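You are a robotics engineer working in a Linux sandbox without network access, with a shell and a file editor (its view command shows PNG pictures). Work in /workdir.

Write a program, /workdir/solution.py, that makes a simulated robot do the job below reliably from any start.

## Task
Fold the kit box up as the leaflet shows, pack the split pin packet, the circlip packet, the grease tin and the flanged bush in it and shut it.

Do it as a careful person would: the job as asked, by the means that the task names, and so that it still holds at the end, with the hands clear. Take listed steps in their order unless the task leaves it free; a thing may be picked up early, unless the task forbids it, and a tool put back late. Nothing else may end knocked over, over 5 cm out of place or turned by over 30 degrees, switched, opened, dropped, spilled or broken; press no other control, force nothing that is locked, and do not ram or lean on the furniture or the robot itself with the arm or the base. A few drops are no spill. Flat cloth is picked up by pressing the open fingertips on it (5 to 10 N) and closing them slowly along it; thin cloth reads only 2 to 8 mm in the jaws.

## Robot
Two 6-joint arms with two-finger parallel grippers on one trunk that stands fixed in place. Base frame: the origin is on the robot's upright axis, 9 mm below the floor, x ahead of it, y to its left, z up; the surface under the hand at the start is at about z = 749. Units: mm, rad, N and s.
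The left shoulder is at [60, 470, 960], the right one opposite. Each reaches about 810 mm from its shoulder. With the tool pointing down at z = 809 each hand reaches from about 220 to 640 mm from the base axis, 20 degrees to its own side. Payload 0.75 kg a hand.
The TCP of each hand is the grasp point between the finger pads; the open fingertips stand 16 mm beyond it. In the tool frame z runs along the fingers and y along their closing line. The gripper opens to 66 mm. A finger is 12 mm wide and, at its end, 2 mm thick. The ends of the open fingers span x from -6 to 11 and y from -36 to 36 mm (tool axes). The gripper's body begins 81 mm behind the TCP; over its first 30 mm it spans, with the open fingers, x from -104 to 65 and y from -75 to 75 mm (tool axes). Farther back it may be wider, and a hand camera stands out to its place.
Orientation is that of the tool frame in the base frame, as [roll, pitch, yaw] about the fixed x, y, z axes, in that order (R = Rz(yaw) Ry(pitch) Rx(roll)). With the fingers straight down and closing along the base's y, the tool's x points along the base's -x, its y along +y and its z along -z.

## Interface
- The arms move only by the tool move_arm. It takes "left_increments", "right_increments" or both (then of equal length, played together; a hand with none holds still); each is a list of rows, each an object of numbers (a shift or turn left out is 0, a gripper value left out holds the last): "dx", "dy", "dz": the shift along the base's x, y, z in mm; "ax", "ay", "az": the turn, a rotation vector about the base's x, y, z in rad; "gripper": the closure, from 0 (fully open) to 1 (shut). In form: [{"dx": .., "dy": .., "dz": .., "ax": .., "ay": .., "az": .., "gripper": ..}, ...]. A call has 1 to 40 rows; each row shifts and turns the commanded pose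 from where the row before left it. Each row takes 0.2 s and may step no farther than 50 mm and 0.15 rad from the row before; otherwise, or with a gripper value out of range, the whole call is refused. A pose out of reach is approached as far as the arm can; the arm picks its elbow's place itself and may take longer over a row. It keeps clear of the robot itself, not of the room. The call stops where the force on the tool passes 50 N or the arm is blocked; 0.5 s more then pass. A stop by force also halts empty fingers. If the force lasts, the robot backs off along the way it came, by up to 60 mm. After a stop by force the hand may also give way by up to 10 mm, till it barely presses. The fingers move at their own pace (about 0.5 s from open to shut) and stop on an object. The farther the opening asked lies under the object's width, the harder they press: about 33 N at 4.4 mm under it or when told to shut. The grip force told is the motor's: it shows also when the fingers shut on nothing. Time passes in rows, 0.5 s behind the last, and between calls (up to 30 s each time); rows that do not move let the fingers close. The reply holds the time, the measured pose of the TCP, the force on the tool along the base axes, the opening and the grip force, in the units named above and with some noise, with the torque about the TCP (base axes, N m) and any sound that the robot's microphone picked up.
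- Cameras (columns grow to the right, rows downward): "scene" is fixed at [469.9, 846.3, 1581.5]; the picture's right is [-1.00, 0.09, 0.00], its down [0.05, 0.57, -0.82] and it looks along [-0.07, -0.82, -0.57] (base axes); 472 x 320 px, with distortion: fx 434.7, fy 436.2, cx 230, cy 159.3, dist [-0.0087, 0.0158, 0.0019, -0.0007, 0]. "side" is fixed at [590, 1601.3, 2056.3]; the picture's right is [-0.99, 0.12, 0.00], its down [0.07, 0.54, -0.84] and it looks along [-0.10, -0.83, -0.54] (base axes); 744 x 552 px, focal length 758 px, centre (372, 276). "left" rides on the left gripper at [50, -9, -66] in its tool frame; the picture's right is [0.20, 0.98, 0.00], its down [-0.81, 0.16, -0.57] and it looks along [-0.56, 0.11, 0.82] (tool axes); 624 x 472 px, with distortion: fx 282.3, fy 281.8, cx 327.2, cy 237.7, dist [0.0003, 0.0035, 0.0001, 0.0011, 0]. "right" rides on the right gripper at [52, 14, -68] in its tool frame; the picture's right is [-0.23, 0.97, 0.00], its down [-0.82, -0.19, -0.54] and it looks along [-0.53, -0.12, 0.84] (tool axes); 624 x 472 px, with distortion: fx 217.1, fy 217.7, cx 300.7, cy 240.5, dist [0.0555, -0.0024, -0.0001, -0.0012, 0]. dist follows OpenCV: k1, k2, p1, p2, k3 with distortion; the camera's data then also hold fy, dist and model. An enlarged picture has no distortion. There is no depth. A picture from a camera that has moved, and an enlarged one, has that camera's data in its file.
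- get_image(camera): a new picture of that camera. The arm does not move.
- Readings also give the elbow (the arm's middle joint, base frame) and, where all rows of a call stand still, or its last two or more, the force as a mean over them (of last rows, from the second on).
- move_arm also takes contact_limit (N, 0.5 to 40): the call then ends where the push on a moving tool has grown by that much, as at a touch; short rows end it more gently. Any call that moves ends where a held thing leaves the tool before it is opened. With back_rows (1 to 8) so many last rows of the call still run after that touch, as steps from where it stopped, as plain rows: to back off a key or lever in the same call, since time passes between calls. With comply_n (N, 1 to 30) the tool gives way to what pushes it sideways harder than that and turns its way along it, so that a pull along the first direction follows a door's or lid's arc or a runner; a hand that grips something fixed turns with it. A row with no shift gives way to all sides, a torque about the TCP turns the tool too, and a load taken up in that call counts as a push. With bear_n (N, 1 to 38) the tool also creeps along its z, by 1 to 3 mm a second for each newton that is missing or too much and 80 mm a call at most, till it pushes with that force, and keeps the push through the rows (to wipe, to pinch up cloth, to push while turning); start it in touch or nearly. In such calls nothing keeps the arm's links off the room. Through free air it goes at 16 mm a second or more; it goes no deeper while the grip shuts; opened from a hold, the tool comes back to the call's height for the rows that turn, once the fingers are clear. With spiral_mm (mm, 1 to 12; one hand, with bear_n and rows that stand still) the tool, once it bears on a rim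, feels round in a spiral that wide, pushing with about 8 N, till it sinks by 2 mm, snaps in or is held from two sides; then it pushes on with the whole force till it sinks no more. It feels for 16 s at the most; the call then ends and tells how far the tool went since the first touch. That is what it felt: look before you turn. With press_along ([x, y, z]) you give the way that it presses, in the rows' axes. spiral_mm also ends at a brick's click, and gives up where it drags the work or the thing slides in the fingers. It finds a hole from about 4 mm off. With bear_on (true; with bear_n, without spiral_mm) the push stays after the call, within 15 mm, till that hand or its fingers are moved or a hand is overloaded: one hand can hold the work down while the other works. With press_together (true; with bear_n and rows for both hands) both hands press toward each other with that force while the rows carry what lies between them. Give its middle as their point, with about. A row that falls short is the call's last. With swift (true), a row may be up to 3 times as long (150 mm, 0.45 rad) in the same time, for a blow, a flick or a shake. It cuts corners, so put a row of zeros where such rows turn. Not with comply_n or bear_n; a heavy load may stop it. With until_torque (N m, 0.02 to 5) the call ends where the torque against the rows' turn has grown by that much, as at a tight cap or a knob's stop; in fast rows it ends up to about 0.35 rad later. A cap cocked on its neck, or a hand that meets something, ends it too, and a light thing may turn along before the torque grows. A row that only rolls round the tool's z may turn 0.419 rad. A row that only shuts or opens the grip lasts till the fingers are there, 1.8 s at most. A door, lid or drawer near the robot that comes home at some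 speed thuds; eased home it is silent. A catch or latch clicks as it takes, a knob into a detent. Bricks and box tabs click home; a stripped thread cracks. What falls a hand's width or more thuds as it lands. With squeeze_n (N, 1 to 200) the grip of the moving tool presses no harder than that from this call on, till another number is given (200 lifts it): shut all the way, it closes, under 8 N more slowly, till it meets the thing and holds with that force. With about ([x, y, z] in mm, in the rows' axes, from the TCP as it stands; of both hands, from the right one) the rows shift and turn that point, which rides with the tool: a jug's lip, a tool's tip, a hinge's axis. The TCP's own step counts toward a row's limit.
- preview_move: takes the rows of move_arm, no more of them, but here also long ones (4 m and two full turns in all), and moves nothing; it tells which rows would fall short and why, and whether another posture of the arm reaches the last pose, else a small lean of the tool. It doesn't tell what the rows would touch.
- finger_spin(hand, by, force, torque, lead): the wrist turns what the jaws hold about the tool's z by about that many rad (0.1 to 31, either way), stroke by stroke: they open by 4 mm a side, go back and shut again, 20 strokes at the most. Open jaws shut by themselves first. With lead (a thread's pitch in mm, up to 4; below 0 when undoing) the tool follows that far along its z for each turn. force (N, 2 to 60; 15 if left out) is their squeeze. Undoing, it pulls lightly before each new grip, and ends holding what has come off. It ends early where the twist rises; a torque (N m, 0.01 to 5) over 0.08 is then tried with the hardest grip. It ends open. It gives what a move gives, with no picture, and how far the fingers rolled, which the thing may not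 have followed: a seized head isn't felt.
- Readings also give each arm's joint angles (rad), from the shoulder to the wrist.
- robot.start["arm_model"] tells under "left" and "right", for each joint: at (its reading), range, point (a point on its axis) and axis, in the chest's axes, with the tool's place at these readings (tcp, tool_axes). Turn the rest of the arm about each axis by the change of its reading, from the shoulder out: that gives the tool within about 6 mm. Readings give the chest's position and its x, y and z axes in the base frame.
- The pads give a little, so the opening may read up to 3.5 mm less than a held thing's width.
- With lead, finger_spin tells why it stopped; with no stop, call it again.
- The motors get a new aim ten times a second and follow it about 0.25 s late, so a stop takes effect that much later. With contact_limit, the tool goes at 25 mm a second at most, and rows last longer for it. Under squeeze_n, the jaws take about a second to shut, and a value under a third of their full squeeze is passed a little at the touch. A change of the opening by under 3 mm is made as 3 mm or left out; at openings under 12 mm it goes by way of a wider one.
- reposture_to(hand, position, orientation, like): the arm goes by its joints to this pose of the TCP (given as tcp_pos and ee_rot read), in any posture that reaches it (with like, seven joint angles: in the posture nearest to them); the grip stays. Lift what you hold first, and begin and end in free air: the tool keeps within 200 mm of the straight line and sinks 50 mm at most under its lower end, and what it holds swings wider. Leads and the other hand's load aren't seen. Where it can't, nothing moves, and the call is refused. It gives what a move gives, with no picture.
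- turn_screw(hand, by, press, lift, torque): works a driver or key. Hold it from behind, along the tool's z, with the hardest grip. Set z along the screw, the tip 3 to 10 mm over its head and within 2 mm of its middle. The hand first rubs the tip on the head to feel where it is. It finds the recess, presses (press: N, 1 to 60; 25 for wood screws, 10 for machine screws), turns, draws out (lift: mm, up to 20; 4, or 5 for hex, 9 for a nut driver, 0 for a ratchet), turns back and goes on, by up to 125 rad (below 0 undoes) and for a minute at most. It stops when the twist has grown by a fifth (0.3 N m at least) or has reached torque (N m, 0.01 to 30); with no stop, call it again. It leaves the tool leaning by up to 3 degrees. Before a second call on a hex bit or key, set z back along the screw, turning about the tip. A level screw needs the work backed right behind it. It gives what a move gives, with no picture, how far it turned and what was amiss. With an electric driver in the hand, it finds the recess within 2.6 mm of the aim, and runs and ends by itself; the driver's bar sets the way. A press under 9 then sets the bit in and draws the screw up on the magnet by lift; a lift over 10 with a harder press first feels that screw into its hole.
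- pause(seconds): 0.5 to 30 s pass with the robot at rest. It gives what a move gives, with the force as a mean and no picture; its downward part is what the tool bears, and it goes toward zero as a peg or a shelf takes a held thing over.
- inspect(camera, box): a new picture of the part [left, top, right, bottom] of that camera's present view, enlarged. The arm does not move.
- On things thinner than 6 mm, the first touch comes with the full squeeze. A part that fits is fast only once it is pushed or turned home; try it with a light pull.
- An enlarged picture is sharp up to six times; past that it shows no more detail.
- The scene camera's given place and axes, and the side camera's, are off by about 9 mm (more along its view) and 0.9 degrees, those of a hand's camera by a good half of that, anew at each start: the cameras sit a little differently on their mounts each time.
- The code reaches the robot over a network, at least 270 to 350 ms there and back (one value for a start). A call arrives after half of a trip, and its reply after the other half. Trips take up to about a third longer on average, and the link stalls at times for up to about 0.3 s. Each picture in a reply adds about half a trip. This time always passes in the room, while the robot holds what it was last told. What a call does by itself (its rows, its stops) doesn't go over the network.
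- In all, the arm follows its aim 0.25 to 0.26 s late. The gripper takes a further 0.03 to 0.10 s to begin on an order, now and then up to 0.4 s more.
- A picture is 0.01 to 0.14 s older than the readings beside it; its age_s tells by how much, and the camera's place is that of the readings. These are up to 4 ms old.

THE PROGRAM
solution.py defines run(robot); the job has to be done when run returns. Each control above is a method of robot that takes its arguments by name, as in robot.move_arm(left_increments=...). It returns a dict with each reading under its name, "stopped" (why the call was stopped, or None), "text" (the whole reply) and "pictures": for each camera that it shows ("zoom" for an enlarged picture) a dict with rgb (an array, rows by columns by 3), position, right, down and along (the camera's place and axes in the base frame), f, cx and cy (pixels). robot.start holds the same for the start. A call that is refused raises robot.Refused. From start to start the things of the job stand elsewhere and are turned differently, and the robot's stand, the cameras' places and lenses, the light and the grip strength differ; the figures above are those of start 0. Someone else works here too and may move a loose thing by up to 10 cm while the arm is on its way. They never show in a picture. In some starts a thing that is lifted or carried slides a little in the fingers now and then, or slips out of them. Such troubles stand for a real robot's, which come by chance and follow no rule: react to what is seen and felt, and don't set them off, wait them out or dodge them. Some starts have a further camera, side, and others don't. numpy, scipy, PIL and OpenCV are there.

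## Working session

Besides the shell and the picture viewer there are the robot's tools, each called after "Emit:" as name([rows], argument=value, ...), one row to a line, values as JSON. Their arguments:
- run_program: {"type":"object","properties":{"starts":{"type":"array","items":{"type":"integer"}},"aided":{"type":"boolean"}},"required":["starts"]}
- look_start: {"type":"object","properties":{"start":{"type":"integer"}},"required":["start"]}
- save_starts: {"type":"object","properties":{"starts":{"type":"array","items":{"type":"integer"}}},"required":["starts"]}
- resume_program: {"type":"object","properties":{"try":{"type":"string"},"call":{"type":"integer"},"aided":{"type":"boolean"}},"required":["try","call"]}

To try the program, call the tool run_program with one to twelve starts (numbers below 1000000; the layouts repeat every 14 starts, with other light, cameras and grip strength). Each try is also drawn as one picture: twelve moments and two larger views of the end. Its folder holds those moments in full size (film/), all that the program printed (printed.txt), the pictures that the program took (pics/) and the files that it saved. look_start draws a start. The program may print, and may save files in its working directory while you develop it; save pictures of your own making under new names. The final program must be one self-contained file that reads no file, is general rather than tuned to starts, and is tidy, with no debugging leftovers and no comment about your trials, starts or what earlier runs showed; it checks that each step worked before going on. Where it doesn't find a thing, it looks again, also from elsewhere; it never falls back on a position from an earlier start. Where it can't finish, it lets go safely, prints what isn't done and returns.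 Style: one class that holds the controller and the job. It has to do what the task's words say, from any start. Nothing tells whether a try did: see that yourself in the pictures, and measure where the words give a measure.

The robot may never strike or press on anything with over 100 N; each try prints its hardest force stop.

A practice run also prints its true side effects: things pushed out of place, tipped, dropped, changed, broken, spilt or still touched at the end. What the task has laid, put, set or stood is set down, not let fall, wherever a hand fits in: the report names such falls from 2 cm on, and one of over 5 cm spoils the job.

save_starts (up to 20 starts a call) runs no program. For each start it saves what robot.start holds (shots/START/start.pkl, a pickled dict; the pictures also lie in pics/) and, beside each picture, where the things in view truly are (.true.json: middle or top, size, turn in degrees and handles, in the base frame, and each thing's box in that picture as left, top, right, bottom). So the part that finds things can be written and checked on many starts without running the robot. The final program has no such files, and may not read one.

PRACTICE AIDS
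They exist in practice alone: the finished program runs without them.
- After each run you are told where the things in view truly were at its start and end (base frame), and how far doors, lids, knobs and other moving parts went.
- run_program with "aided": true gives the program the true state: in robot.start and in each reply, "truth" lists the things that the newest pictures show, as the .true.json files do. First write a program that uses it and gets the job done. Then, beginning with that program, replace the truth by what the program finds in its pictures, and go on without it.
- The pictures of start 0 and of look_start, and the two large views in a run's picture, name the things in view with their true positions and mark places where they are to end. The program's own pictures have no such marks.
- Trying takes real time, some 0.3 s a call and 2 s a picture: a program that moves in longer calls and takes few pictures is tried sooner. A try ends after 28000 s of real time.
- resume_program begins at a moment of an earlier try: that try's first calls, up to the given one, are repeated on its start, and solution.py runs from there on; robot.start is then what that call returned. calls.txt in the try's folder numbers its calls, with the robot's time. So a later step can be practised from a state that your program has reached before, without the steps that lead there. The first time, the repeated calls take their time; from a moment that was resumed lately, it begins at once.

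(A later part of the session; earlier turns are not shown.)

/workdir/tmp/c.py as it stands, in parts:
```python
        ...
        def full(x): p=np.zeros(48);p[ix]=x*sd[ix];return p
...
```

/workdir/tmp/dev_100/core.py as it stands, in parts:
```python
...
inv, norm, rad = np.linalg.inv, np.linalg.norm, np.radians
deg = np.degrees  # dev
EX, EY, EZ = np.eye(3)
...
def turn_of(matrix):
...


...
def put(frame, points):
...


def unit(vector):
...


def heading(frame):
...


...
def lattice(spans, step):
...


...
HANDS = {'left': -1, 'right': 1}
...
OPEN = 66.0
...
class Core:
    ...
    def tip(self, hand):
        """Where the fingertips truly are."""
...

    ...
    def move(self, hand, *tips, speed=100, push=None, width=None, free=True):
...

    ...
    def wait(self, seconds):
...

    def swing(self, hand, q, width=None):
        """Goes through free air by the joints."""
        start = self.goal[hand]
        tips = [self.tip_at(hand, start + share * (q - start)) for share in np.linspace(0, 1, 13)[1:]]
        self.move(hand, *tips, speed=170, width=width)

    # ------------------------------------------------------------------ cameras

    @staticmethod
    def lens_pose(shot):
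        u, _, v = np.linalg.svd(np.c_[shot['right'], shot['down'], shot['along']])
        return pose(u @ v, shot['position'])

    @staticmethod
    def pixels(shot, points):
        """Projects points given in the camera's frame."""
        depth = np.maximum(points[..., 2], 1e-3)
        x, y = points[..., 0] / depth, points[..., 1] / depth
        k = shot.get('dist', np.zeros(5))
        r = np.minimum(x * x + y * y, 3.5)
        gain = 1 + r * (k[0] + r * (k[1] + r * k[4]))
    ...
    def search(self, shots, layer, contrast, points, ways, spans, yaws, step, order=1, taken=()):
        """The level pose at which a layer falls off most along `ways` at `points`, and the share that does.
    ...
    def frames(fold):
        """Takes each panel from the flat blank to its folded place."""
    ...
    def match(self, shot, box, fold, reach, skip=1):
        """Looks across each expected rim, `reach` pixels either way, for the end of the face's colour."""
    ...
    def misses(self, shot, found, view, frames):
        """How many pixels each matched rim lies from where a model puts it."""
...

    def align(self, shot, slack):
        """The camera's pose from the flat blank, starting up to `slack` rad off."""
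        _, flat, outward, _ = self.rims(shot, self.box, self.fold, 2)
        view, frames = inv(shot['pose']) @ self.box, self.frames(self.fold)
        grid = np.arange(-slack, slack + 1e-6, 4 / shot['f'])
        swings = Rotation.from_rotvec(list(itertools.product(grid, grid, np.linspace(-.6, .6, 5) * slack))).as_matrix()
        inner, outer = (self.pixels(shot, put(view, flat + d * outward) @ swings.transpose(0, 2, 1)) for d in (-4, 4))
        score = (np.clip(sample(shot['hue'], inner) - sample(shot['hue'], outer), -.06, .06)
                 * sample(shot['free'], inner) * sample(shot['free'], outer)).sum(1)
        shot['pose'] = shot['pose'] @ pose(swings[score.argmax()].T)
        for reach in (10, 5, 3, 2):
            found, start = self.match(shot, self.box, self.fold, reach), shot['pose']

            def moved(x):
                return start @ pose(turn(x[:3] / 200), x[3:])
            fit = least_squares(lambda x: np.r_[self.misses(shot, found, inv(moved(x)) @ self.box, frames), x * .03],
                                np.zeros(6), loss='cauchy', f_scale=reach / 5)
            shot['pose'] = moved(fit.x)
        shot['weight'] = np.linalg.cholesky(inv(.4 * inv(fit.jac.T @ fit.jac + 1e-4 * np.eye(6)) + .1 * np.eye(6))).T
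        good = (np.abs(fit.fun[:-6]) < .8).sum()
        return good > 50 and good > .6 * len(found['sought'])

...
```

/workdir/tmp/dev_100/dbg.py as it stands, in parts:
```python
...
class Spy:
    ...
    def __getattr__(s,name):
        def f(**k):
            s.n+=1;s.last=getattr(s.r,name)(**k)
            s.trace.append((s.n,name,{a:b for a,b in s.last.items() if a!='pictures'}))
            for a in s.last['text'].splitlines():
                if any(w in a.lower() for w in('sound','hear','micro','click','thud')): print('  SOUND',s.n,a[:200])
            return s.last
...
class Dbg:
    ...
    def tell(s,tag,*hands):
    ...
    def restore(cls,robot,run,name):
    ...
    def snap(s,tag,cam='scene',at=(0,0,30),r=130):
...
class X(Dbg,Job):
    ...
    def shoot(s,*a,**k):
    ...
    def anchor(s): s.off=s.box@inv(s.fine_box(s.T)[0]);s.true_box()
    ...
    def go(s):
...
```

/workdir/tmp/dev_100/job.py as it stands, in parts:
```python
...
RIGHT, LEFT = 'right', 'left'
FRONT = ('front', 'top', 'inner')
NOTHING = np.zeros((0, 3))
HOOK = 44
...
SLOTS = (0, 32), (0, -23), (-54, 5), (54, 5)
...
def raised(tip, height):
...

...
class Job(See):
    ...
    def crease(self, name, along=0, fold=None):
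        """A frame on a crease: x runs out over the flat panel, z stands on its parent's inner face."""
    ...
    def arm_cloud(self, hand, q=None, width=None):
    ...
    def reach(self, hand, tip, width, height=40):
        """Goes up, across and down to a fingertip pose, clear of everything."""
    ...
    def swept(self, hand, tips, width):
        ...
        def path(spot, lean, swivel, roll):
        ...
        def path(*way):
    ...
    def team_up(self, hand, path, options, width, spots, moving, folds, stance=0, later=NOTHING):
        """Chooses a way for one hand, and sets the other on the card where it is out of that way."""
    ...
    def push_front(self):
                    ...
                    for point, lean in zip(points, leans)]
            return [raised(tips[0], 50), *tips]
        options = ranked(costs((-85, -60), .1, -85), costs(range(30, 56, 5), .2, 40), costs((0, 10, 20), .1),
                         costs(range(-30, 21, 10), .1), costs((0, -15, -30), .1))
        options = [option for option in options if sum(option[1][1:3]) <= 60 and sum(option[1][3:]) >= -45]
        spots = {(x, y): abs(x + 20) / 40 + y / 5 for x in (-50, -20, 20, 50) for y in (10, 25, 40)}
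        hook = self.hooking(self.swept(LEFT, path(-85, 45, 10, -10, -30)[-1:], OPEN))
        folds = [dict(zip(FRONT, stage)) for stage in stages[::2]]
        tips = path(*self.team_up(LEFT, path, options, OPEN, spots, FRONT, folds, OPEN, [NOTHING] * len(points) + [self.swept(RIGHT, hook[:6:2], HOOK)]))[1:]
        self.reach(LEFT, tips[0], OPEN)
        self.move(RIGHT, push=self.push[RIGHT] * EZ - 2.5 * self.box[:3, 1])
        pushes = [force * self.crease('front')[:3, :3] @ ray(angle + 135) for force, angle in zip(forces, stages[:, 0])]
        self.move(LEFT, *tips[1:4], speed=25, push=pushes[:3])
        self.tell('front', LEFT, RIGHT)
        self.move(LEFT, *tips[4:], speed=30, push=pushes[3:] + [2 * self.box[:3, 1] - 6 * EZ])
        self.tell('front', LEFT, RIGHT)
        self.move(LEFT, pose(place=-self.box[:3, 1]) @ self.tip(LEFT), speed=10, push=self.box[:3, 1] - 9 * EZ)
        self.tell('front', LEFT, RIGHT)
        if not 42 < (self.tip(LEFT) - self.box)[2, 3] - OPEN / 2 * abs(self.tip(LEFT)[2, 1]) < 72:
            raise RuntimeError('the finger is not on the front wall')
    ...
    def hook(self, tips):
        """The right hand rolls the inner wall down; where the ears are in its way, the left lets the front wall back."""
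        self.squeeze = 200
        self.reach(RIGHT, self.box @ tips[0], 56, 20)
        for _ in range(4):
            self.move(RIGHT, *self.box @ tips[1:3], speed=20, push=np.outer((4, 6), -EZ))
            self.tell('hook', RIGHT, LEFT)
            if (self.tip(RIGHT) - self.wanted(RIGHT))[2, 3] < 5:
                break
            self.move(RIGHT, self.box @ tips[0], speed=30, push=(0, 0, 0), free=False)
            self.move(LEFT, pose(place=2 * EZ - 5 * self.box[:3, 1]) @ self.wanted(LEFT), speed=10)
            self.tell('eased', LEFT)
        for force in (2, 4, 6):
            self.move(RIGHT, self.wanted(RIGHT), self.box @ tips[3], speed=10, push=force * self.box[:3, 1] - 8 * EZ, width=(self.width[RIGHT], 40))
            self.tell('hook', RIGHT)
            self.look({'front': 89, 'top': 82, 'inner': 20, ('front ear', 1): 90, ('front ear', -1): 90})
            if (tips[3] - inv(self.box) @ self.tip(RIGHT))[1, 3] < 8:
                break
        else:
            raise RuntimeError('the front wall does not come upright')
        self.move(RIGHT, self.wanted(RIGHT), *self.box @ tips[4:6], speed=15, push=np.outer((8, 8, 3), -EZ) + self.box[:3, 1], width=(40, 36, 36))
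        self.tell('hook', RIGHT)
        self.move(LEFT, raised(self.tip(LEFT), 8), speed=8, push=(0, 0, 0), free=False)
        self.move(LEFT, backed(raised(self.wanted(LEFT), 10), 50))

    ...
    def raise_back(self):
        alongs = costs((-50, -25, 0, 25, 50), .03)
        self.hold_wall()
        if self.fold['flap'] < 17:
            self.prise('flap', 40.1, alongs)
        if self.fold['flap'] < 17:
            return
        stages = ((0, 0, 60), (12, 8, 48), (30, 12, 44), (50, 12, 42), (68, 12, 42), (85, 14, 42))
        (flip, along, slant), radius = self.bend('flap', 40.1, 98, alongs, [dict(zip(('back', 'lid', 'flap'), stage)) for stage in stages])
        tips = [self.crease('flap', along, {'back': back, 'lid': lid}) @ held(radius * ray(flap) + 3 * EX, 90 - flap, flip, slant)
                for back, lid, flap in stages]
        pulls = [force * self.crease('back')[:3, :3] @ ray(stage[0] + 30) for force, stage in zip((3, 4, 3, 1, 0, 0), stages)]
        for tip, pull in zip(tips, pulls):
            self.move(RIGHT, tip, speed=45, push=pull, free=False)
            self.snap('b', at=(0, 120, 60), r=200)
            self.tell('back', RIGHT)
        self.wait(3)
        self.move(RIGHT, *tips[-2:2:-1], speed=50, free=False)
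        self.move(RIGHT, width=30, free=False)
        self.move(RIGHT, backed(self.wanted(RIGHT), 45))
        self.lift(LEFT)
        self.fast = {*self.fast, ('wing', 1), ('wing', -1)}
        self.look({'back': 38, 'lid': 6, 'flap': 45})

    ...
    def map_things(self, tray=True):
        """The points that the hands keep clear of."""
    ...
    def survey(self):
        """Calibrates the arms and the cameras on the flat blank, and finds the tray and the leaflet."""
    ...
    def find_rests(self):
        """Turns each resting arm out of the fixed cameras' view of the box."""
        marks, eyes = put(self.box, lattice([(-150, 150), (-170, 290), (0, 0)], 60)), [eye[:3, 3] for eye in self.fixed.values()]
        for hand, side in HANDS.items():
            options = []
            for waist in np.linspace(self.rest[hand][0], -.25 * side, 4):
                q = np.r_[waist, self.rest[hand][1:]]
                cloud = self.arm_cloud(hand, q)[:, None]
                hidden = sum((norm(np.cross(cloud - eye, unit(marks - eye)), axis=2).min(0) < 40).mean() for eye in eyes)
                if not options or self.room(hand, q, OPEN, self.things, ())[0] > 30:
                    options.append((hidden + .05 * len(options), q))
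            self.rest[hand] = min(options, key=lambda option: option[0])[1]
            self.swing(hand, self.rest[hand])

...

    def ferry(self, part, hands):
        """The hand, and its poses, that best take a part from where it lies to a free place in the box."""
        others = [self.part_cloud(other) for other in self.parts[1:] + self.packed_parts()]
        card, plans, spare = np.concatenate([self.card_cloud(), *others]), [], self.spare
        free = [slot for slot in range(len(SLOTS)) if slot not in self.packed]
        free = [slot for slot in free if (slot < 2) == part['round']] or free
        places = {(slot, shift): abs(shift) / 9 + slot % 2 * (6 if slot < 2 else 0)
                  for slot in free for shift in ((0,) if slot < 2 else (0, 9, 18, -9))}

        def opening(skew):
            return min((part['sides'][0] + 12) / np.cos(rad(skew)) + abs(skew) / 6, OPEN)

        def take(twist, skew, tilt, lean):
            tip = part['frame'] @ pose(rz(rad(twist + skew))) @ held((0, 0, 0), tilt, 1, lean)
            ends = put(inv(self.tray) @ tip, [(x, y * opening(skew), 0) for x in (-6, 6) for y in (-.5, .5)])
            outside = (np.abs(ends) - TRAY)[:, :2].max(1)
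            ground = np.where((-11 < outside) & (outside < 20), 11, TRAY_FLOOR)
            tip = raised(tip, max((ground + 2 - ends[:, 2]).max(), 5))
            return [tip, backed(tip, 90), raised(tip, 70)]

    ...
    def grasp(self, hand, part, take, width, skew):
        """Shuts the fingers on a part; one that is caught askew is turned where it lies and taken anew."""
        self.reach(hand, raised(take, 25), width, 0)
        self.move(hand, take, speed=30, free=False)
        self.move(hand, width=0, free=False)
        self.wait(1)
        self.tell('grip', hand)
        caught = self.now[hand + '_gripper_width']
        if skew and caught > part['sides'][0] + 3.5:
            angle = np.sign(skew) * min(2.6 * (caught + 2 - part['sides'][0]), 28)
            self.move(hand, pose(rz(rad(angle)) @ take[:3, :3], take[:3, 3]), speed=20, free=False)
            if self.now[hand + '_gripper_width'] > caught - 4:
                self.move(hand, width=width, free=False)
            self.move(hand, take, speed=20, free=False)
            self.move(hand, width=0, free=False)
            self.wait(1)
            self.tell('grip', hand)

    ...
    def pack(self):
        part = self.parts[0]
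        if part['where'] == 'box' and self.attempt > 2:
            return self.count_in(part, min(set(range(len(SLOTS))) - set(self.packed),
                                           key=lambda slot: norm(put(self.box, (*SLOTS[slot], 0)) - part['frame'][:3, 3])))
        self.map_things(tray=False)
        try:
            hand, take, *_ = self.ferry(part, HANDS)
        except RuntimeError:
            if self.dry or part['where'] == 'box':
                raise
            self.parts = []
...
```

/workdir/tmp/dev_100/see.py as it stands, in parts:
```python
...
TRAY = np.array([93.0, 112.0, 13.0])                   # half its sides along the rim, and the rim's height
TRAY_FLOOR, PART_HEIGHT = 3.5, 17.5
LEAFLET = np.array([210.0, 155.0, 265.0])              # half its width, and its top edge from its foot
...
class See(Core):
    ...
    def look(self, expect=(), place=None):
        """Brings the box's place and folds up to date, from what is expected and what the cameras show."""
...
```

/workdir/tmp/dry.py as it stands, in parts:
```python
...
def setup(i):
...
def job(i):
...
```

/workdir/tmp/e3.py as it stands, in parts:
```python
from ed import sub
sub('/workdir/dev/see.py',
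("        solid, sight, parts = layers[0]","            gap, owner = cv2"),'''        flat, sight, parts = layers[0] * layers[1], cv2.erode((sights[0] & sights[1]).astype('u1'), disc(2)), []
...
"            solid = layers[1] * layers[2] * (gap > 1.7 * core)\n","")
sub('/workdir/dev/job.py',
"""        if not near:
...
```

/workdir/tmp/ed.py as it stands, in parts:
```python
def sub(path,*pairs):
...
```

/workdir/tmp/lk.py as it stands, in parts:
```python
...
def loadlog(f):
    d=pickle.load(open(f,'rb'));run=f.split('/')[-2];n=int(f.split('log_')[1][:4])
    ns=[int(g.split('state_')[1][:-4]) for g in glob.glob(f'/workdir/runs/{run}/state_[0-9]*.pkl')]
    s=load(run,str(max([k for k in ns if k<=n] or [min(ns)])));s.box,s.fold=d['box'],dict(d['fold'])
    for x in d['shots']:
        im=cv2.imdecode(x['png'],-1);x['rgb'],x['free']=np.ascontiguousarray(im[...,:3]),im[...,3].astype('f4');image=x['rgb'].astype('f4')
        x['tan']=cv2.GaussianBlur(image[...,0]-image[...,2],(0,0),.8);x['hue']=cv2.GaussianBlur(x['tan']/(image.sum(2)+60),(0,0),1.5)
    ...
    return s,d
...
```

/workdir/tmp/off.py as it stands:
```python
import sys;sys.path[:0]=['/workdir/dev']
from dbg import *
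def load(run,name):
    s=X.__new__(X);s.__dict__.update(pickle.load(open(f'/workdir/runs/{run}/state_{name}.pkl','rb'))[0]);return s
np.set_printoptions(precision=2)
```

```bash
cd /workdir; python tmp/lk2.py 094 100 | cut -c1-220; python tmp/lk3.py 094 100 | cut -c1-200
```

```text
094/212: F25/56/3 e80 s85 F92/59/10 e102 s83 F92/62/8 e102 s83 F90/65/8 e100 s83 H90/76/27 e100 s87 H90/82/25 e100 s87 H90/93/58 e93 s90 CLICK
094/213: F23/58/3 e80 s87 F91/67/6 e102 s84 F88/71/6 e100 s84 F88/73/6 e100 s84 H86/88/9 e94 s89 H86/95/9 e89 s89 H89/97/56 e89 s89 CLICK
094/215: F25/62/3 e80 s88 F91/66/6 e102 s84 F89/72/6 e99 s84 F89/74/6 e99 s84 H89/90/10 e95 s89 H90/95/10 e90 s89 H90/95/53 e90 s89 CLICK
094/217: F26/53/3 e80 s80 F92/53/7 e103 s80 F92/60/5 e103 s82 F92/60/5 e103 s82 H92/82/13 e103 s89 H92/91/10 e90 s90 H92/97/52 e90 s90 CLICK
094/218: F29/61/3 e80 s86 F91/71/7 e103 s86 F88/77/7 e100 s86 F88/78/7 e100 s86 H88/89/10 e100 s90 H90/94/10 e93 s90 H90/97/53 e92 s90 CLICK
094/219: F25/52/4 e80 s87 F91/59/10 e100 s83 F89/62/10 e96 s83 F89/62/10 e96 s83 H87/88/10 e92 s89 H91/94/10 e92 s89 H91/98/50 e91 s89 CLICK
094/220: F27/56/5 e80 s87 F91/68/6 e99 s85 F88/74/6 e95 s85 F88/74/6 e95 s85 H88/88/8 e95 s89 H90/94/8 e90 s89 H90/97/50 e90 s89 CLICK
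094/221: F23/48/3 e80 s86 F92/55/8 e102 s82 F92/57/8 e100 s82 F92/57/8 e100 s82 H92/49/50 e98 s82 H92/60/50 e95 s85 H92/60/90 e92 s85 CLICK
094/222: F26/52/1 e80 s85 F92/62/7 e105 s83 F92/65/7 e105 s83 F92/65/7 e105 s83 H92/83/11 e105 s89 H92/95/11 e93 s89 H92/97/55 e90 s89 CLICK
094/223: F24/50/4 e80 s85 F92/56/7 e100 s82 F87/60/7 e94 s82 F87/60/7 e94 s82 H87/86/10 e94 s88 H90/92/10 e90 s88 H90/98/53 e90 s90 CLICK
100/224: F24/53/3 e80 s86 F91/61/5 e101 s83 F89/64/5 e99 s83 F89/64/5 e99 s83 H89/86/10 e99 s89 H89/94/10 e92 s89 H89/98/48 e92 s90 CLICK
100/225: F26/57/3 e80 s86 F92/57/11 e100 s83 F92/60/8 e100 s83 F92/61/8 e100 s83 H92/55/43 e98 s83 H92/69/35 e96 s86 H92/98/48 e92 s90 CLICK
100/227: F20/59/4 e80 s87 F90/68/5 e101 s84 F88/72/5 e99 s84 F88/72/5 e99 s84 H88/91/9 e95 s90 H90/96/9 e90 s90 H90/96/53 e90 s90 CLICK
100/228: F28/58/1 e80 s87 F89/70/7 e99 s84 F86/78/7 e96 s86 F86/83/7 e96 s86 H83/92/7 e92 s89 H83/92/12 e89 s89 H90/97/56 e89 s89 CLICK
100/229: F23/52/3 e80 s86 F92/54/8 e100 s82 F92/56/8 e100 s82 F92/56/8 e100 s82 H92/84/10 e97 s89 H92/95/10 e90 s89 H92/98/49 e90 s89 CLICK
100/230: F24/53/1 e80 s87 F92/60/7 e101 s83 F89/64/7 e99 s83 F89/64/7 e99 s83 H91/64/31 e99 s85 H91/74/31 e96 s87 H91/97/51 e92 s90 CLICK
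100/231: F25/51/4 e80 s86 F91/59/4 e99 s83 F89/62/4 e97 s83 F89/62/4 e97 s83 H89/85/10 e97 s88 H89/91/10 e93 s88 H89/98/52 e91 s90 CLICK
100/233: F28/53/4 e80 s87 F92/56/10 e102 s82 F88/60/10 e96 s82 F88/62/10 e96 s82 H88/66/35 e96 s86 H91/72/33 e96 s86 H91/95/54 e90 s90 CLICK
100/234: F24/55/1 e80 s85 F85/71/7 e100 s82 F81/76/7 e96 s82 F81/78/7 e96 s84 H79/94/10 e92 s90 H79/89/20 e92 s90 H89/97/55 e90 s90 CLICK
100/235: F21/55/4 e80 s87 F91/65/8 e100 s84 F90/65/8 e97 s84 F90/65/8 e97 s84 H90/86/10 e97 s89 H90/96/10 e90 s89 H90/96/53 e90 s89 CLICK
100/236: F24/60/4 e80 s87 F91/62/7 e100 s84 F91/62/7 e100 s84 F91/64/7 e100 s84 H91/64/32 e97 s85 H91/75/29 e95 s87 H91/98/50 e91 s90 CLICK
100/237: F20/47/6 e81 s86 F76/72/9 e88 s82 F71/81/9 e88 s84 F71/83/9 e88 s84 X e front wall is not up
100/237: F52/48/2 e82 s82 F88/63/4 e96 s82 F82/86/4 e89 s88 F82/86/4 e89 s88 H82/94/10 e89 s90 H82/89/21 e89 s90 H82/89/21 e89 s90 X  does not come upright
100/237: F52/53/10 e84 s84 F77/65/10 e88 s82 F71/80/10 e88 s82 F45/53/10 e81 s82 X e front wall is not up
100/237: F55/53/10 e83 s82 F82/72/12 e93 s82 F78/83/12 e89 s87 F78/86/13 e89 s87 H76/92/15 e89 s90 H76/85/27 e89 s90 H78/85/27 e89 s90 X  does not come upright
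100/237: F66/56/13 e86 s83 F91/65/13 e100 s83 F87/69/13 e95 s83 F87/71/13 e95 s85 H84/85/18 e90 s88 H84/90/20 e90 s88 H84/90/20 e90 s88 X  does not come upright
100/237:
094 212 ('(-85, 45, 10, -20, -15)', '9') e-2,-1,4 e1,0,0 e1,-1,0 F0,-15,14 w23g26 w8g29 CLICK
094 213 ('(-85, 45, 10, -20, 0)', '8') e0,1,2 e0,0,-1 e1,-1,-1 F1,-4,9 w11g27 w8g22 CLICK
094 215 ('(-85, 45, 10, -20, 0)', '8') e0,1,4 e0,-1,-1 e0,-1,-1 F0,-7,9 w12g22 w9g16 CLICK
094 217 ('(-85, 30, 0, -20, -15)', '2') e0,0,5 e-1,0,-2 e-1,0,-2 F-12,-15,17 w11g33 w8g26 CLICK
094 218 ('(-85, 45, 10, -20, 0)', '8') e-1,1,1 e1,-1,-2 e1,-1,-2 F1,-4,9 w16g26 w8g27 CLICK
094 219 ('(-85, 45, 10, -20, -15)', '9') e-3,0,6 e1,-2,0 e1,-2,0 F-1,-12,13 w11g29 w8g22 CLICK
094 220 ('(-85, 30, 20, -10, -30)', '7') e0,1,3 e0,-1,-1 e1,-1,-1 F-1,-4,8 w10g30 w8g24 CLICK
094 221 ('(-85, 40, 20, 10, 0)', '1') e2,1,5 e0,0,0 e1,0,0 F6,-13,13 w9g34 w8g30 CLICK
094 222 ('(-85, 45, 10, 0, -30)', '10') e-2,0,3 e1,0,-1 e1,0,-1 F0,-9,10 w11g33 w8g33 CLICK
094 223 ('(-85, 30, 10, -20, -15)', '5') e-4,2,3 e0,-3,-1 e0,-4,-1 F-6,-10,11 w10g21 w8g17 CLICK
100 224 ('(-85, 30, 10, -20, 0)', '11') e2,0,5 e0,-1,0 e0,-1,0 F1,-5,9 w10g31 w8g24 CLICK
100 225 ('(-85, 35, 20, -20, -15)', '9') e1,1,5 e1,0,0 e1,0,0 F-4,-16,11 w26g22 w13g15 w8g15 CLICK
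100 227 ('(-85, 45, 10, -20, 0)', '8') e-1,0,4 e1,-1,-1 e1,-1,-1 F0,-3,9 w11g29 w8g22 CLICK
100 228 ('(-85, 45, 10, -20, 0)', '8') e-2,0,2 e1,-1,-3 e1,-2,-4 F1,-3,9 w12g28 w8g28 CLICK
100 229 ('(-85, 50, 10, -20, 0)', '8') e-2,1,6 e0,0,0 e1,0,0 F0,-12,12 w11g33 w8g25 CLICK
100 230 ('(-85, 35, 0, -30, 0)', '10') e0,0,6 e0,-1,-1 e0,-1,-1 F-3,-12,14 w19g26 w8g27 CLICK
100 231 ('(-85, 30, 0, -20, -15)', '2') e-1,3,5 e0,-1,0 e0,-1,0 F-1,-5,9 w10g30 w8g23 CLICK
100 233 ('(-85, 45, 10, -20, -15)', '9') e-1,-1,5 e1,-3,0 e1,-3,0 F1,-11,12 w26g18 w9g20 CLICK
100 234 ('(-85, 40, 20, -10, -15)', '7') e-2,1,4 e0,-2,-2 e0,-2,-2 F0,-3,9 w11g26 w8g20 CLICK
100 235 ('(-85, 35, 20, -20, 0)', '-1') e-2,1,3 e1,-1,0 e1,-1,0 F0,-11,12 w11g27 w8g21 CLICK
100 236 ('(-85, 45, 10, -20, 0)', '8') e0,2,5 e1,0,0 e1,0,0 F0,-7,10 w11g33 w8g33 CLICK
100 237 ('(-85, 30, 20, -10, -30)', '6') e0,1,5 e0,-2,-3 e0,-3,-4 F-1,-3,8  
```

```bash
cd /workdir; cat > tmp/hd.py <<'E'
import glob,re,sys
for f in sorted(sum([glob.glob(f'runs/{r}_start*/full.txt') for r in sys.argv[1:]],[])):
    L=[l for l in open(f) if re.match(r'\[\d+\] front:',l) and '| r' in l]
    if len(L)<3: continue
    o=[]
    for l in L[:2]:
        b=re.search(r'box\[(.*?)\]',l);e=re.findall(r' e\[(.*?)\]',l)[1]
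        o.append('box %s e %s'%(b and b[1].split()[:2],[round(float(x)) for x in e.split()[:2]]))
    print(f.split('/')[1],*o,re.search(r'front=\d+',L[1])[0],sep=' | ')
E
python tmp/hd.py 087 094 100 | tr -d "'"; python - <<'E'
import glob,json,collections
c=collections.Counter()
for f in glob.glob('/workdir/shots/*/pics/*scene*.true.json'):
    for t in json.load(open(f))['things']:
        if t['name'] in('flanged bush','grease tin','split pin packet','circlip packet'): c[t['name'],t['tilt']]+=1
print(c)
E
```

```text
087_start167 | box [-2, 2] e [2, 0] | box [1, 6] e [5, 4] | front=92
087_start197 | box [0, 1] e [2, 0] | box [0, 1] e [2, 1] | front=92
087_start199 | box [0, 2] e [1, 2] | box [0, 2] e [1, 2] | front=92
087_start201 | box [1, 0] e [1, 1] | box [0, 0] e [1, 1] | front=92
087_start203 | box [0, 1] e [2, -1] | box [0, 1] e [2, -1] | front=92
087_start205 | box [1, 1] e [2, 2] | box [1, 1] e [2, 2] | front=92
087_start206 | box [0, 1] e [2, 2] | box [0, 1] e [2, 2] | front=92
087_start207 | box [-1, -1] e [0, 0] | box [-1, -1] e [-1, 1] | front=92
087_start208 | box [-1, 1] e [1, 0] | box [-1, 1] e [1, 0] | front=92
087_start210 | box [0, 1] e [3, 0] | box [0, 1] e [4, 1] | front=92
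094_start212 | box [0, 1] e [2, 0] | box [0, 1] e [2, 1] | front=92
094_start213 | box [-2, 1] e [0, 3] | box [-2, 1] e [-1, 4] | front=91
094_start215 | box [0, 0] e [0, 0] | box [0, 0] e [0, 0] | front=91
094_start217 | box [-1, 0] e [1, -1] | box [2, 4] e [4, 2] | front=92
094_start218 | box [-1, -1] e [2, 2] | box [-1, -1] e [2, 2] | front=91
094_start219 | box [1, 0] e [1, 2] | box [0, 1] e [1, 2] | front=91
094_start220 | box [-1, 0] e [1, -3] | box [-2, 1] e [1, -3] | front=91
094_start221 | box [0, 2] e [1, 0] | box [0, 2] e [1, 0] | front=92
094_start222 | box [-1, 0] e [3, 1] | box [-1, 0] e [3, 1] | front=92
094_start223 | box [-2, 1] e [0, 0] | box [-2, 2] e [0, 0] | front=92
100_start224 | box [0, 0] e [2, -2] | box [0, 0] e [2, -2] | front=91
100_start225 | box [0, 0] e [2, 3] | box [0, 0] e [2, 3] | front=92
100_start227 | box [0, 1] e [0, 1] | box [0, 1] e [0, 1] | front=90
100_start228 | box [-1, -1] e [3, 1] | box [-1, -1] e [3, 1] | front=89
100_start229 | box [-1, 0] e [2, -1] | box [-1, 2] e [2, 0] | front=92
100_start230 | box [0, 0] e [3, -1] | box [0, 0] e [3, -1] | front=92
100_start231 | box [-1, 1] e [0, 1] | box [-1, 2] e [0, 0] | front=91
100_start233 | box [0, 0] e [2, 2] | box [0, 0] e [2, 2] | front=92
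100_start234 | box [0, 0] e [-1, 3] | box [0, 0] e [-1, 3] | front=85
100_start235 | box [-1, 0] e [1, 0] | box [-2, 1] e [1, 1] | front=91
100_start236 | box [0, 0] e [1, 0] | box [0, 0] e [1, 0] | front=91
100_start237 | box [3, 6] e [6, 4] | box [2, 6] e [6, 4] | front=76
Counter({('split pin packet', 0): 34, ('circlip packet', 0): 34, ('grease tin', 0): 34, ('flanged bush', 0): 34})
```

```bash
cd /workdir; cat solution.py; head -8 runs/100_start229/full.txt | cut -c1-200; head -8 runs/100_start231/full.txt | cut -c1-200; ls runs/100_start229/pics | sed -n '1,70p' | grep -v json | tr '\n' ' '; echo; ls runs/100_start231/pics | sed -n '1,70p' | grep -v json| tr '\n' ' '; grep -l "no fit" runs/*/full.txt runs/*/printed.txt
```

```text
import sys,os;sys.path[:0]=['/workdir/dev']
from dbg import *
@guarded
def run(robot):
    s=X(Spy(robot));s.most=5
    if int(os.getcwd().split('start')[-1])%4==1: s.fixed.pop('side',0)
    s.survey(); s.anchor(); s.go()
blank right 0.51
calibration 18 [4.2 3.2 1.5 1.9 1.3 1.6 2.4 2.1 2.1 1.1 2.3 1.2 1.  1.5 1.4 2.3 1.9 1.5] 1.0
no fit scene
STEP 0 fold the right side t=124 call 64
   move to [ 374. -212.] -120 [-2, (7, 13)]
   choose r ((0, 40), 0, 0, 0)  18
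[70] dragged: box[131 52 0] y2 t0 | r [131.5 93. 3. ] e[ 3.4 3.6 -0. ] F[-5 0 14] w66 g0
[75] look 0.58: box[1 0 0] y1 t0
blank side 0.77
calibration 18 [1.7 2.7 1.6 0.5 1.8 1.5 1.1 1.9 0.8 1.9 1.2 1.1 1.2 1.2 1.4 1.2 1.4 0.7] 2.1
no fit scene
STEP 0 fold the right side t=121 call 66
   choose r (-1, 20, 0)  18
[70] down: box[0 0 0] y-0 t0 | r [122. 20.4 1.3] e[ 0.3 0.4 -0.5] F[0 0 5] w66 g0
[72] caught: box[ 1 -1 0] y-0 t0 | r [121.7 20.8 1.3] e[ 0. 0.8 -0.5] F[ 2 0 20] w58 g7
[73] raised: box[-2 0 0] y-0 t0 Rs=5 | r [119.7 20.1 3.1] e[-1.9 0.1 -1. ] F[ 5 -1 20] w58 g8
000_left.png 000_right.png 000_scene.png 000_side.png 001_left.png 002_right.png 004_right.png 005_scene.png 009_right.png 013_right.png 017_right.png 021_right.png 025_right.png 029_right.png 033_right.png 037_right.png 040_right.png 046_left.png 049_left.png 053_left.png 057_left.png 060_left.png 064_left.png 068_left.png 071_left.png 075_left.png 080_zoom.png 092_left.png 093_right.png 112_left.png 113_right.png 128_left.png 129_right.png 140_left.png 141_right.png 
000_left.png 000_right.png 000_scene.png 000_side.png 001_left.png 002_right.png 004_right.png 005_scene.png 006_side.png 010_right.png 014_right.png 018_right.png 022_right.png 026_right.png 030_right.png 034_right.png 038_right.png 041_right.png 047_left.png 051_left.png 055_left.png 058_left.png 062_left.png 066_left.png 070_left.png 073_left.png 077_left.png 082_zoom.png 083_zoom.png 102_zoom.png 103_right.png 117_zoom.png 118_right.png 129_zoom.png 130_right.png runs/078_start153/full.txt
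runs/081_start164/full.txt
runs/100_start229/full.txt
runs/100_start231/full.txt
runs/074_start111/printed.txt
runs/074_start98/printed.txt
runs/081_start164/printed.txt
runs/100_start229/printed.txt
runs/100_start231/printed.txt
```

```bash
cd /workdir; python tmp/mont.py tmp/m.png 2 0.6 runs/100_start229/pics/080_zoom.png runs/100_start231/pics/082_zoom.png $(ls runs/081_start164/pics/*zoom.png | head -1) $(ls runs/078_start153/pics/*zoom.png | head -1); cat runs/100_start229/pics/080_zoom.json | cut -c1-500; grep "no fit" runs/078_start153/full.txt runs/081_start164/full.txt
```

```text
{"position": [345.8, 674.8, 1445.3], "right": [-0.9973, -0.073, 0.0], "down": [-0.0452, 0.6173, -0.7854], "along": [0.0574, -0.7833, -0.619], "f": 819.7, "cx": 267.0, "cy": 108.1, "age_s": 0.056}
runs/078_start153/full.txt:no fit scene
runs/081_start164/full.txt:no fit scene
```

View /workdir/tmp/m.png

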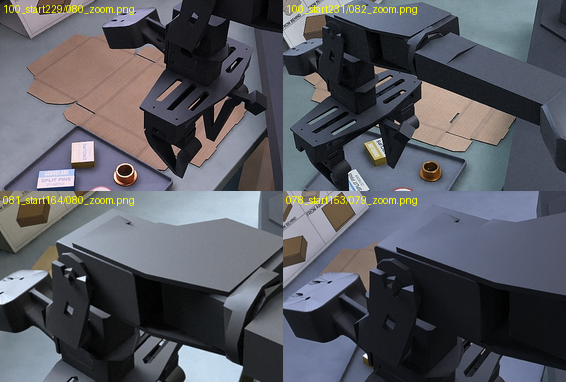

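```bash
cd /workdir; cat > tmp/al.py <<'E'
import sys,json,glob;sys.path.insert(0,'/workdir/dev')
from dbg import *
class Fake:
    start={};Refused=Exception
    def __init__(s,f): s.f=f
    def inspect(s,**k):
        d=json.load(open(s.f[:-4]+'.json'));d['rgb']=cv2.imread(s.f)[...,::-1].copy();return {'pictures':{'zoom':d},'text':''}
for run,st,f in (('100_start229',64,'080'),('100_start231',66,'082')):
    s=X.restore(Fake(f'/workdir/runs/{run}/pics/{f}_zoom.png'),run,st)
    s.fixed['scene']=s.lens_pose(s.lens['scene'])
    print(s.rest)
    for slack in (.04,.06,.08):
        shot=s.shoot('scene',put(s.box,(0,50,0)),240);p=shot['pose']
        ok=s.align(shot,slack);f2=s.match(shot,s.box,s.fold,2);m=s.misses(shot,f2,inv(shot['pose'])@s.box,s.frames(s.fold))
        print(run,slack,ok,len(f2['sought']),(abs(m)<.8).sum(),deg(turn_of((inv(p)@shot['pose'])[:3,:3])),(inv(p)@shot['pose'])[:3,3])
# rest options
rows=[]
for d in sorted(glob.glob('/workdir/runs/100_start*')+glob.glob('/workdir/runs/094_start*')):
    st=min(int(x.split('_')[-1][:-4]) for x in glob.glob(d+'/state_[0-9]*.pkl'))
    s=X.restore(Fake(''),d.split('/')[-1],st);eye=np.array(s.lens['scene']['position'])
    marks=put(s.box,lattice([(-150,150),(-170,290),(0,0)],60))
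    def hid(q):
        c=s.arm_cloud('left',np.array(q))[:,None];return round(100*(norm(np.cross(c-eye,unit(marks-eye)),axis=2).min(0)<40).mean())
    print(d[-3:],eye.round(),s.rest['left'][0].round(2),[hid([w,-.2,1.85,0,1.45,0]) for w in (-1.1,-.85,-.55,-.28,0,.25)],[hid([w,.25,1.85,0,1.0,0]) for w in (-.55,-.28,0,.25)])
E
python tmp/al.py
```

```text
{'left': array([-0.6, -0.2,  1.9,  0. ,  1.4,  0. ]), 'right': array([ 0.3, -0.2,  1.9,  0. ,  1.4,  0. ])}
100_start229 0.04 False 160 102 [0.6 0.6 0.3] [ 0.9 25.1 14.8]
100_start229 0.06 True 161 103 [0.2 0.3 0.1] [ 9.2 16.5  8.7]
100_start229 0.08 True 160 105 [0.7 0.8 0.3] [-2.2 26.1 16.8]
{'left': array([-0.6, -0.2,  1.9,  0. ,  1.4,  0. ]), 'right': array([ 0.3, -0.2,  1.9,  0. ,  1.4,  0. ])}
100_start231 0.04 False 48 43 [0.2 0.5 0.8] [  3.6  15.4 -15.6]
100_start231 0.06 False 48 43 [0.2 0.6 0.8] [  2.1  16.1 -15.2]
100_start231 0.08 False 48 42 [0.2 0.5 0.8] [  4.   15.3 -15.8]
212 [-324. -472. 1449.] 0.25 [0, 0, 0, 0, 0, 0] [0, 0, 0, 0]
213 [  55.  390. 1621.] -0.55 [70, 33, 0, 0, 0, 0] [0, 0, 0, 0]
214 [ 605.  386. 1612.] -0.55 [0, 4, 2, 0, 0, 0] [2, 0, 0, 0]
215 [-836. -395. 2025.] -0.55 [0, 0, 0, 0, 0, 0] [0, 0, 0, 0]
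216 [ 719.  803. 1646.] -0.02 [0, 7, 19, 17, 0, 0] [33, 7, 0, 0]
217 [  -86. -1104.  1749.] -0.55 [0, 0, 0, 0, 0, 0] [0, 0, 0, 0]
218 [ 673.  479. 1524.] -0.55 [0, 0, 0, 0, 0, 0] [9, 0, 0, 0]
219 [ 660.  484. 1542.] -0.55 [0, 0, 0, 0, 0, 0] [15, 0, 0, 0]
220 [1016.  168. 1472.] -0.55 [0, 0, 0, 0, 0, 0] [0, 0, 0, 0]
221 [ 426.  581. 1329.] -0.55 [0, 26, 69, 100, 81, 63] [91, 78, 6, 0]
222 [ -15.  386. 1569.] -0.55 [72, 28, 0, 0, 0, 0] [0, 0, 0, 0]
223 [ 130. -950. 1324.] -0.55 [0, 0, 0, 0, 0, 0] [0, 0, 0, 0]
224 [ 830.  333. 1415.] -0.55 [0, 0, 0, 0, 0, 0] [4, 0, 0, 0]
225 [1133.  909. 1842.] -0.55 [0, 0, 0, 0, 0, 0] [15, 0, 0, 0]
227 [ 394.  658. 1386.] -0.55 [13, 41, 76, 100, 96, 87] [98, 94, 33, 2]
228 [ 621.  334. 1645.] -0.55 [0, 0, 0, 0, 0, 0] [0, 0, 0, 0]
229 [ 346.  675. 1445.] -0.55 [6, 30, 78, 100, 96, 83] [87, 80, 35, 4]
230 [ 572.  448. 1572.] -0.55 [2, 7, 4, 0, 0, 0] [4, 0, 0, 0]
231 [ 127.  845. 1550.] -0.55 [59, 91, 100, 100, 100, 85] [98, 91, 72, 46]
233 [ 989.  764. 1579.] -0.55 [0, 0, 0, 0, 0, 0] [22, 6, 0, 0]
234 [ -55. -974. 1390.] 0.25 [0, 0, 0, 0, 0, 0] [0, 0, 0, 0]
235 [ 370. 1006. 2012.] 0.25 [30, 46, 54, 28, 7, 0] [26, 4, 0, 0]
236 [ 229. -841. 1358.] -0.55 [0, 0, 0, 0, 0, 0] [0, 0, 0, 0]
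237 [ 227.  547. 1323.] -0.55 [48, 98, 100, 100, 100, 100] [100, 100, 100, 50]
```

```bash
cd /workdir; cat tmp/ed.py; cat > tmp/e1.py <<'E'
import sys;sys.path.insert(0,'/workdir/tmp')
from ed import sub
sub('/workdir/dev/core.py',"good > .6 * len(found['sought'])","good > (.6 if shot['name'] in HANDS else .5) * len(found['sought'])")
sub('/workdir/dev/job.py',
"""            self.snap('b', at=(0, 120, 60), r=200)
""","",
"""            for waist in np.linspace(self.rest[hand][0], -.25 * side, 4):
                q = np.r_[waist, self.rest[hand][1:]]
""","""            for waist, stoop in zip((*np.linspace(self.rest[hand][0], -.25 * side, 4), -.25 * side, -.5 * side), (0, 0, 0, 0, .4, .4)):
                q = np.r_[waist, self.rest[hand][1:] + (stoop, 0, 0, -stoop, 0)]
""",
("        tips = path(*self.team_up(LEFT, path, options, OPEN, spots, FRONT","        pushes = [force * self.crease('front')"),
"""        later = [NOTHING] * len(points) + [self.swept(RIGHT, hook[:6:2], HOOK)]
        way = self.team_up(LEFT, path, options, OPEN, spots, FRONT, folds, OPEN, later)
        self.move(RIGHT, push=self.push[RIGHT] * EZ - 2.5 * self.box[:3, 1])
        self.look()
        tips = path(*way)[1:]
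        self.reach(LEFT, tips[0], OPEN)
""",
"""            if (tips[3] - inv(self.box) @ self.tip(RIGHT))[1, 3] < 8:
                break
        else:
            raise RuntimeError('the front wall does not come upright')
""","""            short = (tips[3] - inv(self.box) @ self.tip(RIGHT))[1, 3]
            print('  short', round(short, 1))  # dev
            if short < 6 + force:
                break
        if short > 20:
            raise RuntimeError('the front wall does not come upright')
""",
"""            ground = np.where((-11 < outside) & (outside < 20), 11, TRAY_FLOOR)
""","""            ground = np.where((-11 < outside) & (outside < 20), 11, TRAY_FLOOR + FLANGE * self.flanged(part))
""",
"""    def ferry(self, part, hands):""","""    @staticmethod
    def flanged(part):
        return part['round'] and part['sides'].mean() < 45

    def ferry(self, part, hands):""",
"""        caught = self.now[hand + '_gripper_width']
""","""        caught = self.now[hand + '_gripper_width']
        for rise in (3, 6):
            if self.flanged(part) and self.now[hand + '_gripper_width'] > 35.5:
                self.move(hand, width=width, free=False)
                self.move(hand, raised(take, rise), speed=10, free=False)
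                self.move(hand, width=0, free=False)
                self.wait(1)
                self.tell('grip', hand)
""",
"""Shuts the fingers on a part; one that is caught askew is turned where it lies and taken anew.""",
"""Shuts the fingers on a part; one that is caught by its flange or askew is taken anew.""",
"""        if part['where'] == 'box' and self.attempt > 2:
""","""        if part['where'] == 'box' and self.attempt > 5:
""",
"""        places = {(slot, shift): abs(shift) / 9 + slot % 2 * (6 if slot < 2 else 0)
                  for slot in free for shift in ((0,) if slot < 2 else (0, 9, 18, -9))}
""","""        taken = put(inv(self.box), np.concatenate([1e3 * EX[None], *others]))[:, :2]
        places = {(slot, shift): abs(shift) / 9 + slot % 2 * (6 if slot < 2 else 0)
                  - 3 * min(0, (np.abs(taken - SLOTS[slot] - (0, shift)) - part['sides'] / 2).max(1).min())
                  for slot in free for shift in ((0,) if slot < 2 else (0, 9, 18, -9))}
""")
sub('/workdir/dev/see.py',"TRAY_FLOOR, PART_HEIGHT = 3.5, 17.5","TRAY_FLOOR, PART_HEIGHT, FLANGE = 3.5, 17.5, 5.5")
E
python tmp/e1.py; cd tmp; cat dry.py | head -40
```

```text
def sub(path,*pairs):
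    t=open(path).read()
    for a,b in zip(pairs[::2],pairs[1::2]):
        if isinstance(a,tuple):
            i=t.index(a[0]);j=t.index(a[1],i+1);t=t[:i]+b+t[j:]
        else:
            assert t.count(a)==1,(t.count(a),a);t=t.replace(a,b)
    open(path,'w').write(t)
from map import *
LAY=pickle.load(open('/workdir/tmp/layouts.pkl','rb'))
f=lambda P:'(%d,%d,%d)'%(*P[:2,3],round(deg(heading(P))))
def setup(i):
    l=LAY[i];s=fresh(0,0,0,{});s.box,s.tray,s.leaflet=l['box'],l['tray'],l['leaflet']
    yaw=np.angle(sum(np.exp(1j*heading(x)) for x in(s.box,s.tray,s.leaflet)))
    s.edge=pose(rz(yaw),put(s.box,(0,-178,0)));s.map_things();s.packed={}
    s.parts=sorted([dict(frame=pose(rz(rad(w+90)),(*c[:2],s.box[2,3]+3.5)),sides=np.sort(z[:2]),round=k>1,where='tray') for k,(c,w,z) in enumerate(l['parts'])],key=lambda p:(not p['round'],norm(p['frame'][:2,3])));return s
FROM=int(os.environ.get('FROM',0));TO=int(os.environ.get('TO',99))
def job(i):
    s=setup(i);t=time.time();o=f'{i} {f(s.box)}:';steps=s.steps()
    if FROM: s.fold.update({6:F2,7:{**F2,'top':38,'inner':2},8:F3,11:{**F3,('wing',1):102,('wing',-1):102,'back':38,'lid':6,'flap':45},15:{**F3,('wing',1):102,('wing',-1):102,'back':float(os.environ.get('BACK',38)),'lid':float(os.environ.get('LID',6)),'flap':45}}[FROM])
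    for k,st in list(enumerate(steps))[FROM:TO]:
        target=s.best_place(steps[k:]);tag=''.join(w[0] for w in st[0].replace('fold the ','').replace(' the','').split())
        try:
            if s.apart(target,s.box)>=12:
                o+=' ->%s%s'%(f(target),'[%d]'%(len(s.tried)-1))+('!%d'%c if (c:=max(s.crowding(np.array([blend(s.box,target,a) for a in(.25,.5,.75,1)]),0)))>0 else '');s.relocate(target)
            s.spare=18;st[1](s);o+=' %s%d'%(tag[:3].rstrip('1234'),s.spare)
            if tag[0]=='p':
                h,a,b,w,_,k=s.ferry(s.parts[0],HANDS);o+=h[0];p=s.parts.pop(0);s.packed[k]=dict(p,frame=pose(place=(*put(inv(s.box),b[:3,3])[:2],3)));s.map_things()
        except RuntimeError as e: o+=f' {tag} FAIL {e}';break
    return o+' %ds'%(time.time()-t)
if __name__=='__main__':
    with Pool(2) as p:
        for o in p.imap(job,[int(a) for a in sys.argv[1:]] or range(14)): print(o,flush=True)
```

```bash
cd /workdir; cat > solution.py <<'E'
import sys,os;sys.path[:0]=['/workdir/dev']
from dbg import *
@guarded
def run(robot):
    s=X(Spy(robot));s.most=6;n=int(os.getcwd().split('start')[-1])
    if n%4==1: s.fixed.pop('side',0)
    s.survey(); s.anchor()
    if n in (229,245): s.fixed={}
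    s.go()
E
cp solution.py tmp/drv_dev.py; cd tmp; FROM=11 TO=15 timeout 500 python dry.py 2>&1 | cut -c1-200
```

```text
0 (269,-138,-136): pp17r pp9l pp5r ->(350,-140,-130)[1]!5 pp5l 7s
1 (300,-205,-140): pp18r pp9r pp7r pp6r 7s
2 (290,-85,-145): pp12l pp11l pp6l pp7l 5s
3 (308,-150,-95): pp14r pp18r ->(350,-128,-125)[5] pp3l ->(326,-116,-140)[9] pp2l 15s
4 (301,-158,-121): pp6l ->(326,-116,-135)[9] pp1l pp7r pp3l 13s
5 (402,-77,-121): pp8l pp2l pp7l ->(398,-92,-140)[3] pp4l 8s
6 (302,-199,-142): pp17r pp13r pp6r pp0r 13s
7 (355,-266,-106): pp18r pp18r pp6r pp4r 7s
8 (341,-181,-128): pp18r ->(338,-128,-130)[1] pp6l pp7l pp2l 13s
9 (357,-153,-129): pp10r ->(338,-128,-130)[4] pp4l pp6r pp4o4 FAIL no hand can take the part to the box 14s
10 (372,-288,-97): pp18r pp13r pp5r pp8r 7s
11 (343,-208,-101): pp18r pp16r pp8r pp5r 6s
12 (314,-124,-106): pp8l pp1l pp5l ->(314,-104,-140)[8] pp3l 9s
13 (362,-285,-101): pp18r pp18r pp4r pp7r 7s
```

```bash
cd /workdir/tmp; head -12 map.py | cut -c1-200; cat > d9.py <<'E'
from dry import *
s=setup(9);s.fold.update({**F3,('wing',1):102,('wing',-1):102,'back':38,'lid':6,'flap':45})
for p in s.parts: print(p['frame'][:2,3],round(deg(heading(p['frame']))),p['sides'],[round(norm((p['frame'][:3,3]-s.shoulder[h])[:2])) for h in HANDS],put(inv(s.tray),p['frame'][:3,3]))
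s.parts=s.parts[3:];s.loud=True;s.map_things(tray=False)
try: s.ferry(s.parts[0],HANDS)
except RuntimeError as e: print(e)
E
python d9.py; cd ..; python tmp/st.py 100 11,14 'part |grip|laid|drawn|move to|pack' 233 | cut -c1-150;  python tmp/st.py 094 14,14 'part |grip|laid|drawn|move to|pack|choose' 219 | cut -c1-150
```

```text
import os;os.environ['OMP_NUM_THREADS']=os.environ['OPENBLAS_NUM_THREADS']='1'
import sys,time,copy;sys.path[:0]=['/workdir/tmp']
from off import *
from multiprocessing import Pool
base=load('074_start103','cal');base.dry=True;base.rest={'left':np.array([-.55,-.2,1.85,0,1.45,0]),'right':np.array([.3,-.2,1.85,0,1.45,0])}
def fresh(x,y,yaw,fold):
    s=copy.copy(base)
    for k in('goal','push','width','fold'): setattr(s,k,dict(getattr(base,k)))
    s.zero={h:np.zeros(6) for h in HANDS}
    s.box=pose(rz(rad(yaw)),(x,y,738));s.fold.update(fold);return s
F1={('side',1):89,('side',-1):89};EARS=[(e,k) for e in('back ear','front ear') for k in(1,-1)]
F2={**F1,**{e:80 for e in EARS}};F3={**F2,'front':90,'top':85,'inner':95,('front ear',1):90,('front ear',-1):90}
[470.  72.] 34 [41. 41.] [571, 680] [ 47.37 -38.44   3.5 ]
[524. 129.] -4 [50. 50.] [576, 758] [-30.63 -47.4    3.5 ]
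[527.  -5.] -67 [44. 53.] [666, 659] [53.2  57.18  3.5 ]
[605.  50.] 125 [43. 71.] [688, 753] [-41.9   65.19   3.5 ]
   {'limits': 714}
   {'limits': 714}
no hand can take the part to the box
== 233
part [471 70] [37 37] True
[516] grip:  | l [-228 -118 6] e[-1 -2 -2 ] F[1 0 2] w0 g0
pack part 1 of 4: the part is not in the fingers
part [506 44] [35 38] True
[557] grip: box[0 1 0] | l [-245 -74 10 ] e[0 2 2] F[-1 -1 1] w37 g11
[569] laid: box[0 1 0] | l [-1 -22 16] e[-1 1 5 ] F[-1 -2 7] w30 g12
[677] drawn: box[1 1 0] | l [-261 -147 16] e[0 -4 -8] F[-2 2 -2] w19 g0
part [576 70] [45 74] True
[699] grip: box[1 1 0] | l [-291 -81 13] e[0 -2 -1] F[2 -4 4] w44 g8
[707] laid: box[0 1 0] | l [54 -6 13 ] e[0 -2 -3] F[0 0 0] w44 g8
== 219
choose l (30, 0) limits 2
[811] drawn:  | l [-318 -95 25] e[-1 -2 1] F[-1 5 2] w21 g0
choose l (10, 60) 18
move to [326 -128] -140 [2, (1, 0), (1, 0), (1, 0), (2, 3), (2, 2), (2, 1), (2, -99)]
choose r (('side', -1), 0, 1, 0) 18
choose l (0, 0, -10, -5) limits 17
choose l ((3, 9), 0, -10, -25) card 2
part [522 115] [48 72] False
choose l (0, 0, -10, -5) limits 17
choose l ((3, 9), 0, -10, -25) card 2
[852] grip:  | l [-306 -63 11] e[0 -1 0] F[0 1 2] w44 g8
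[864] laid: box[1 1 0] | l [53 10 19 ] e[-1 -4 -4] F[-2 -5 2] w44 g8
```

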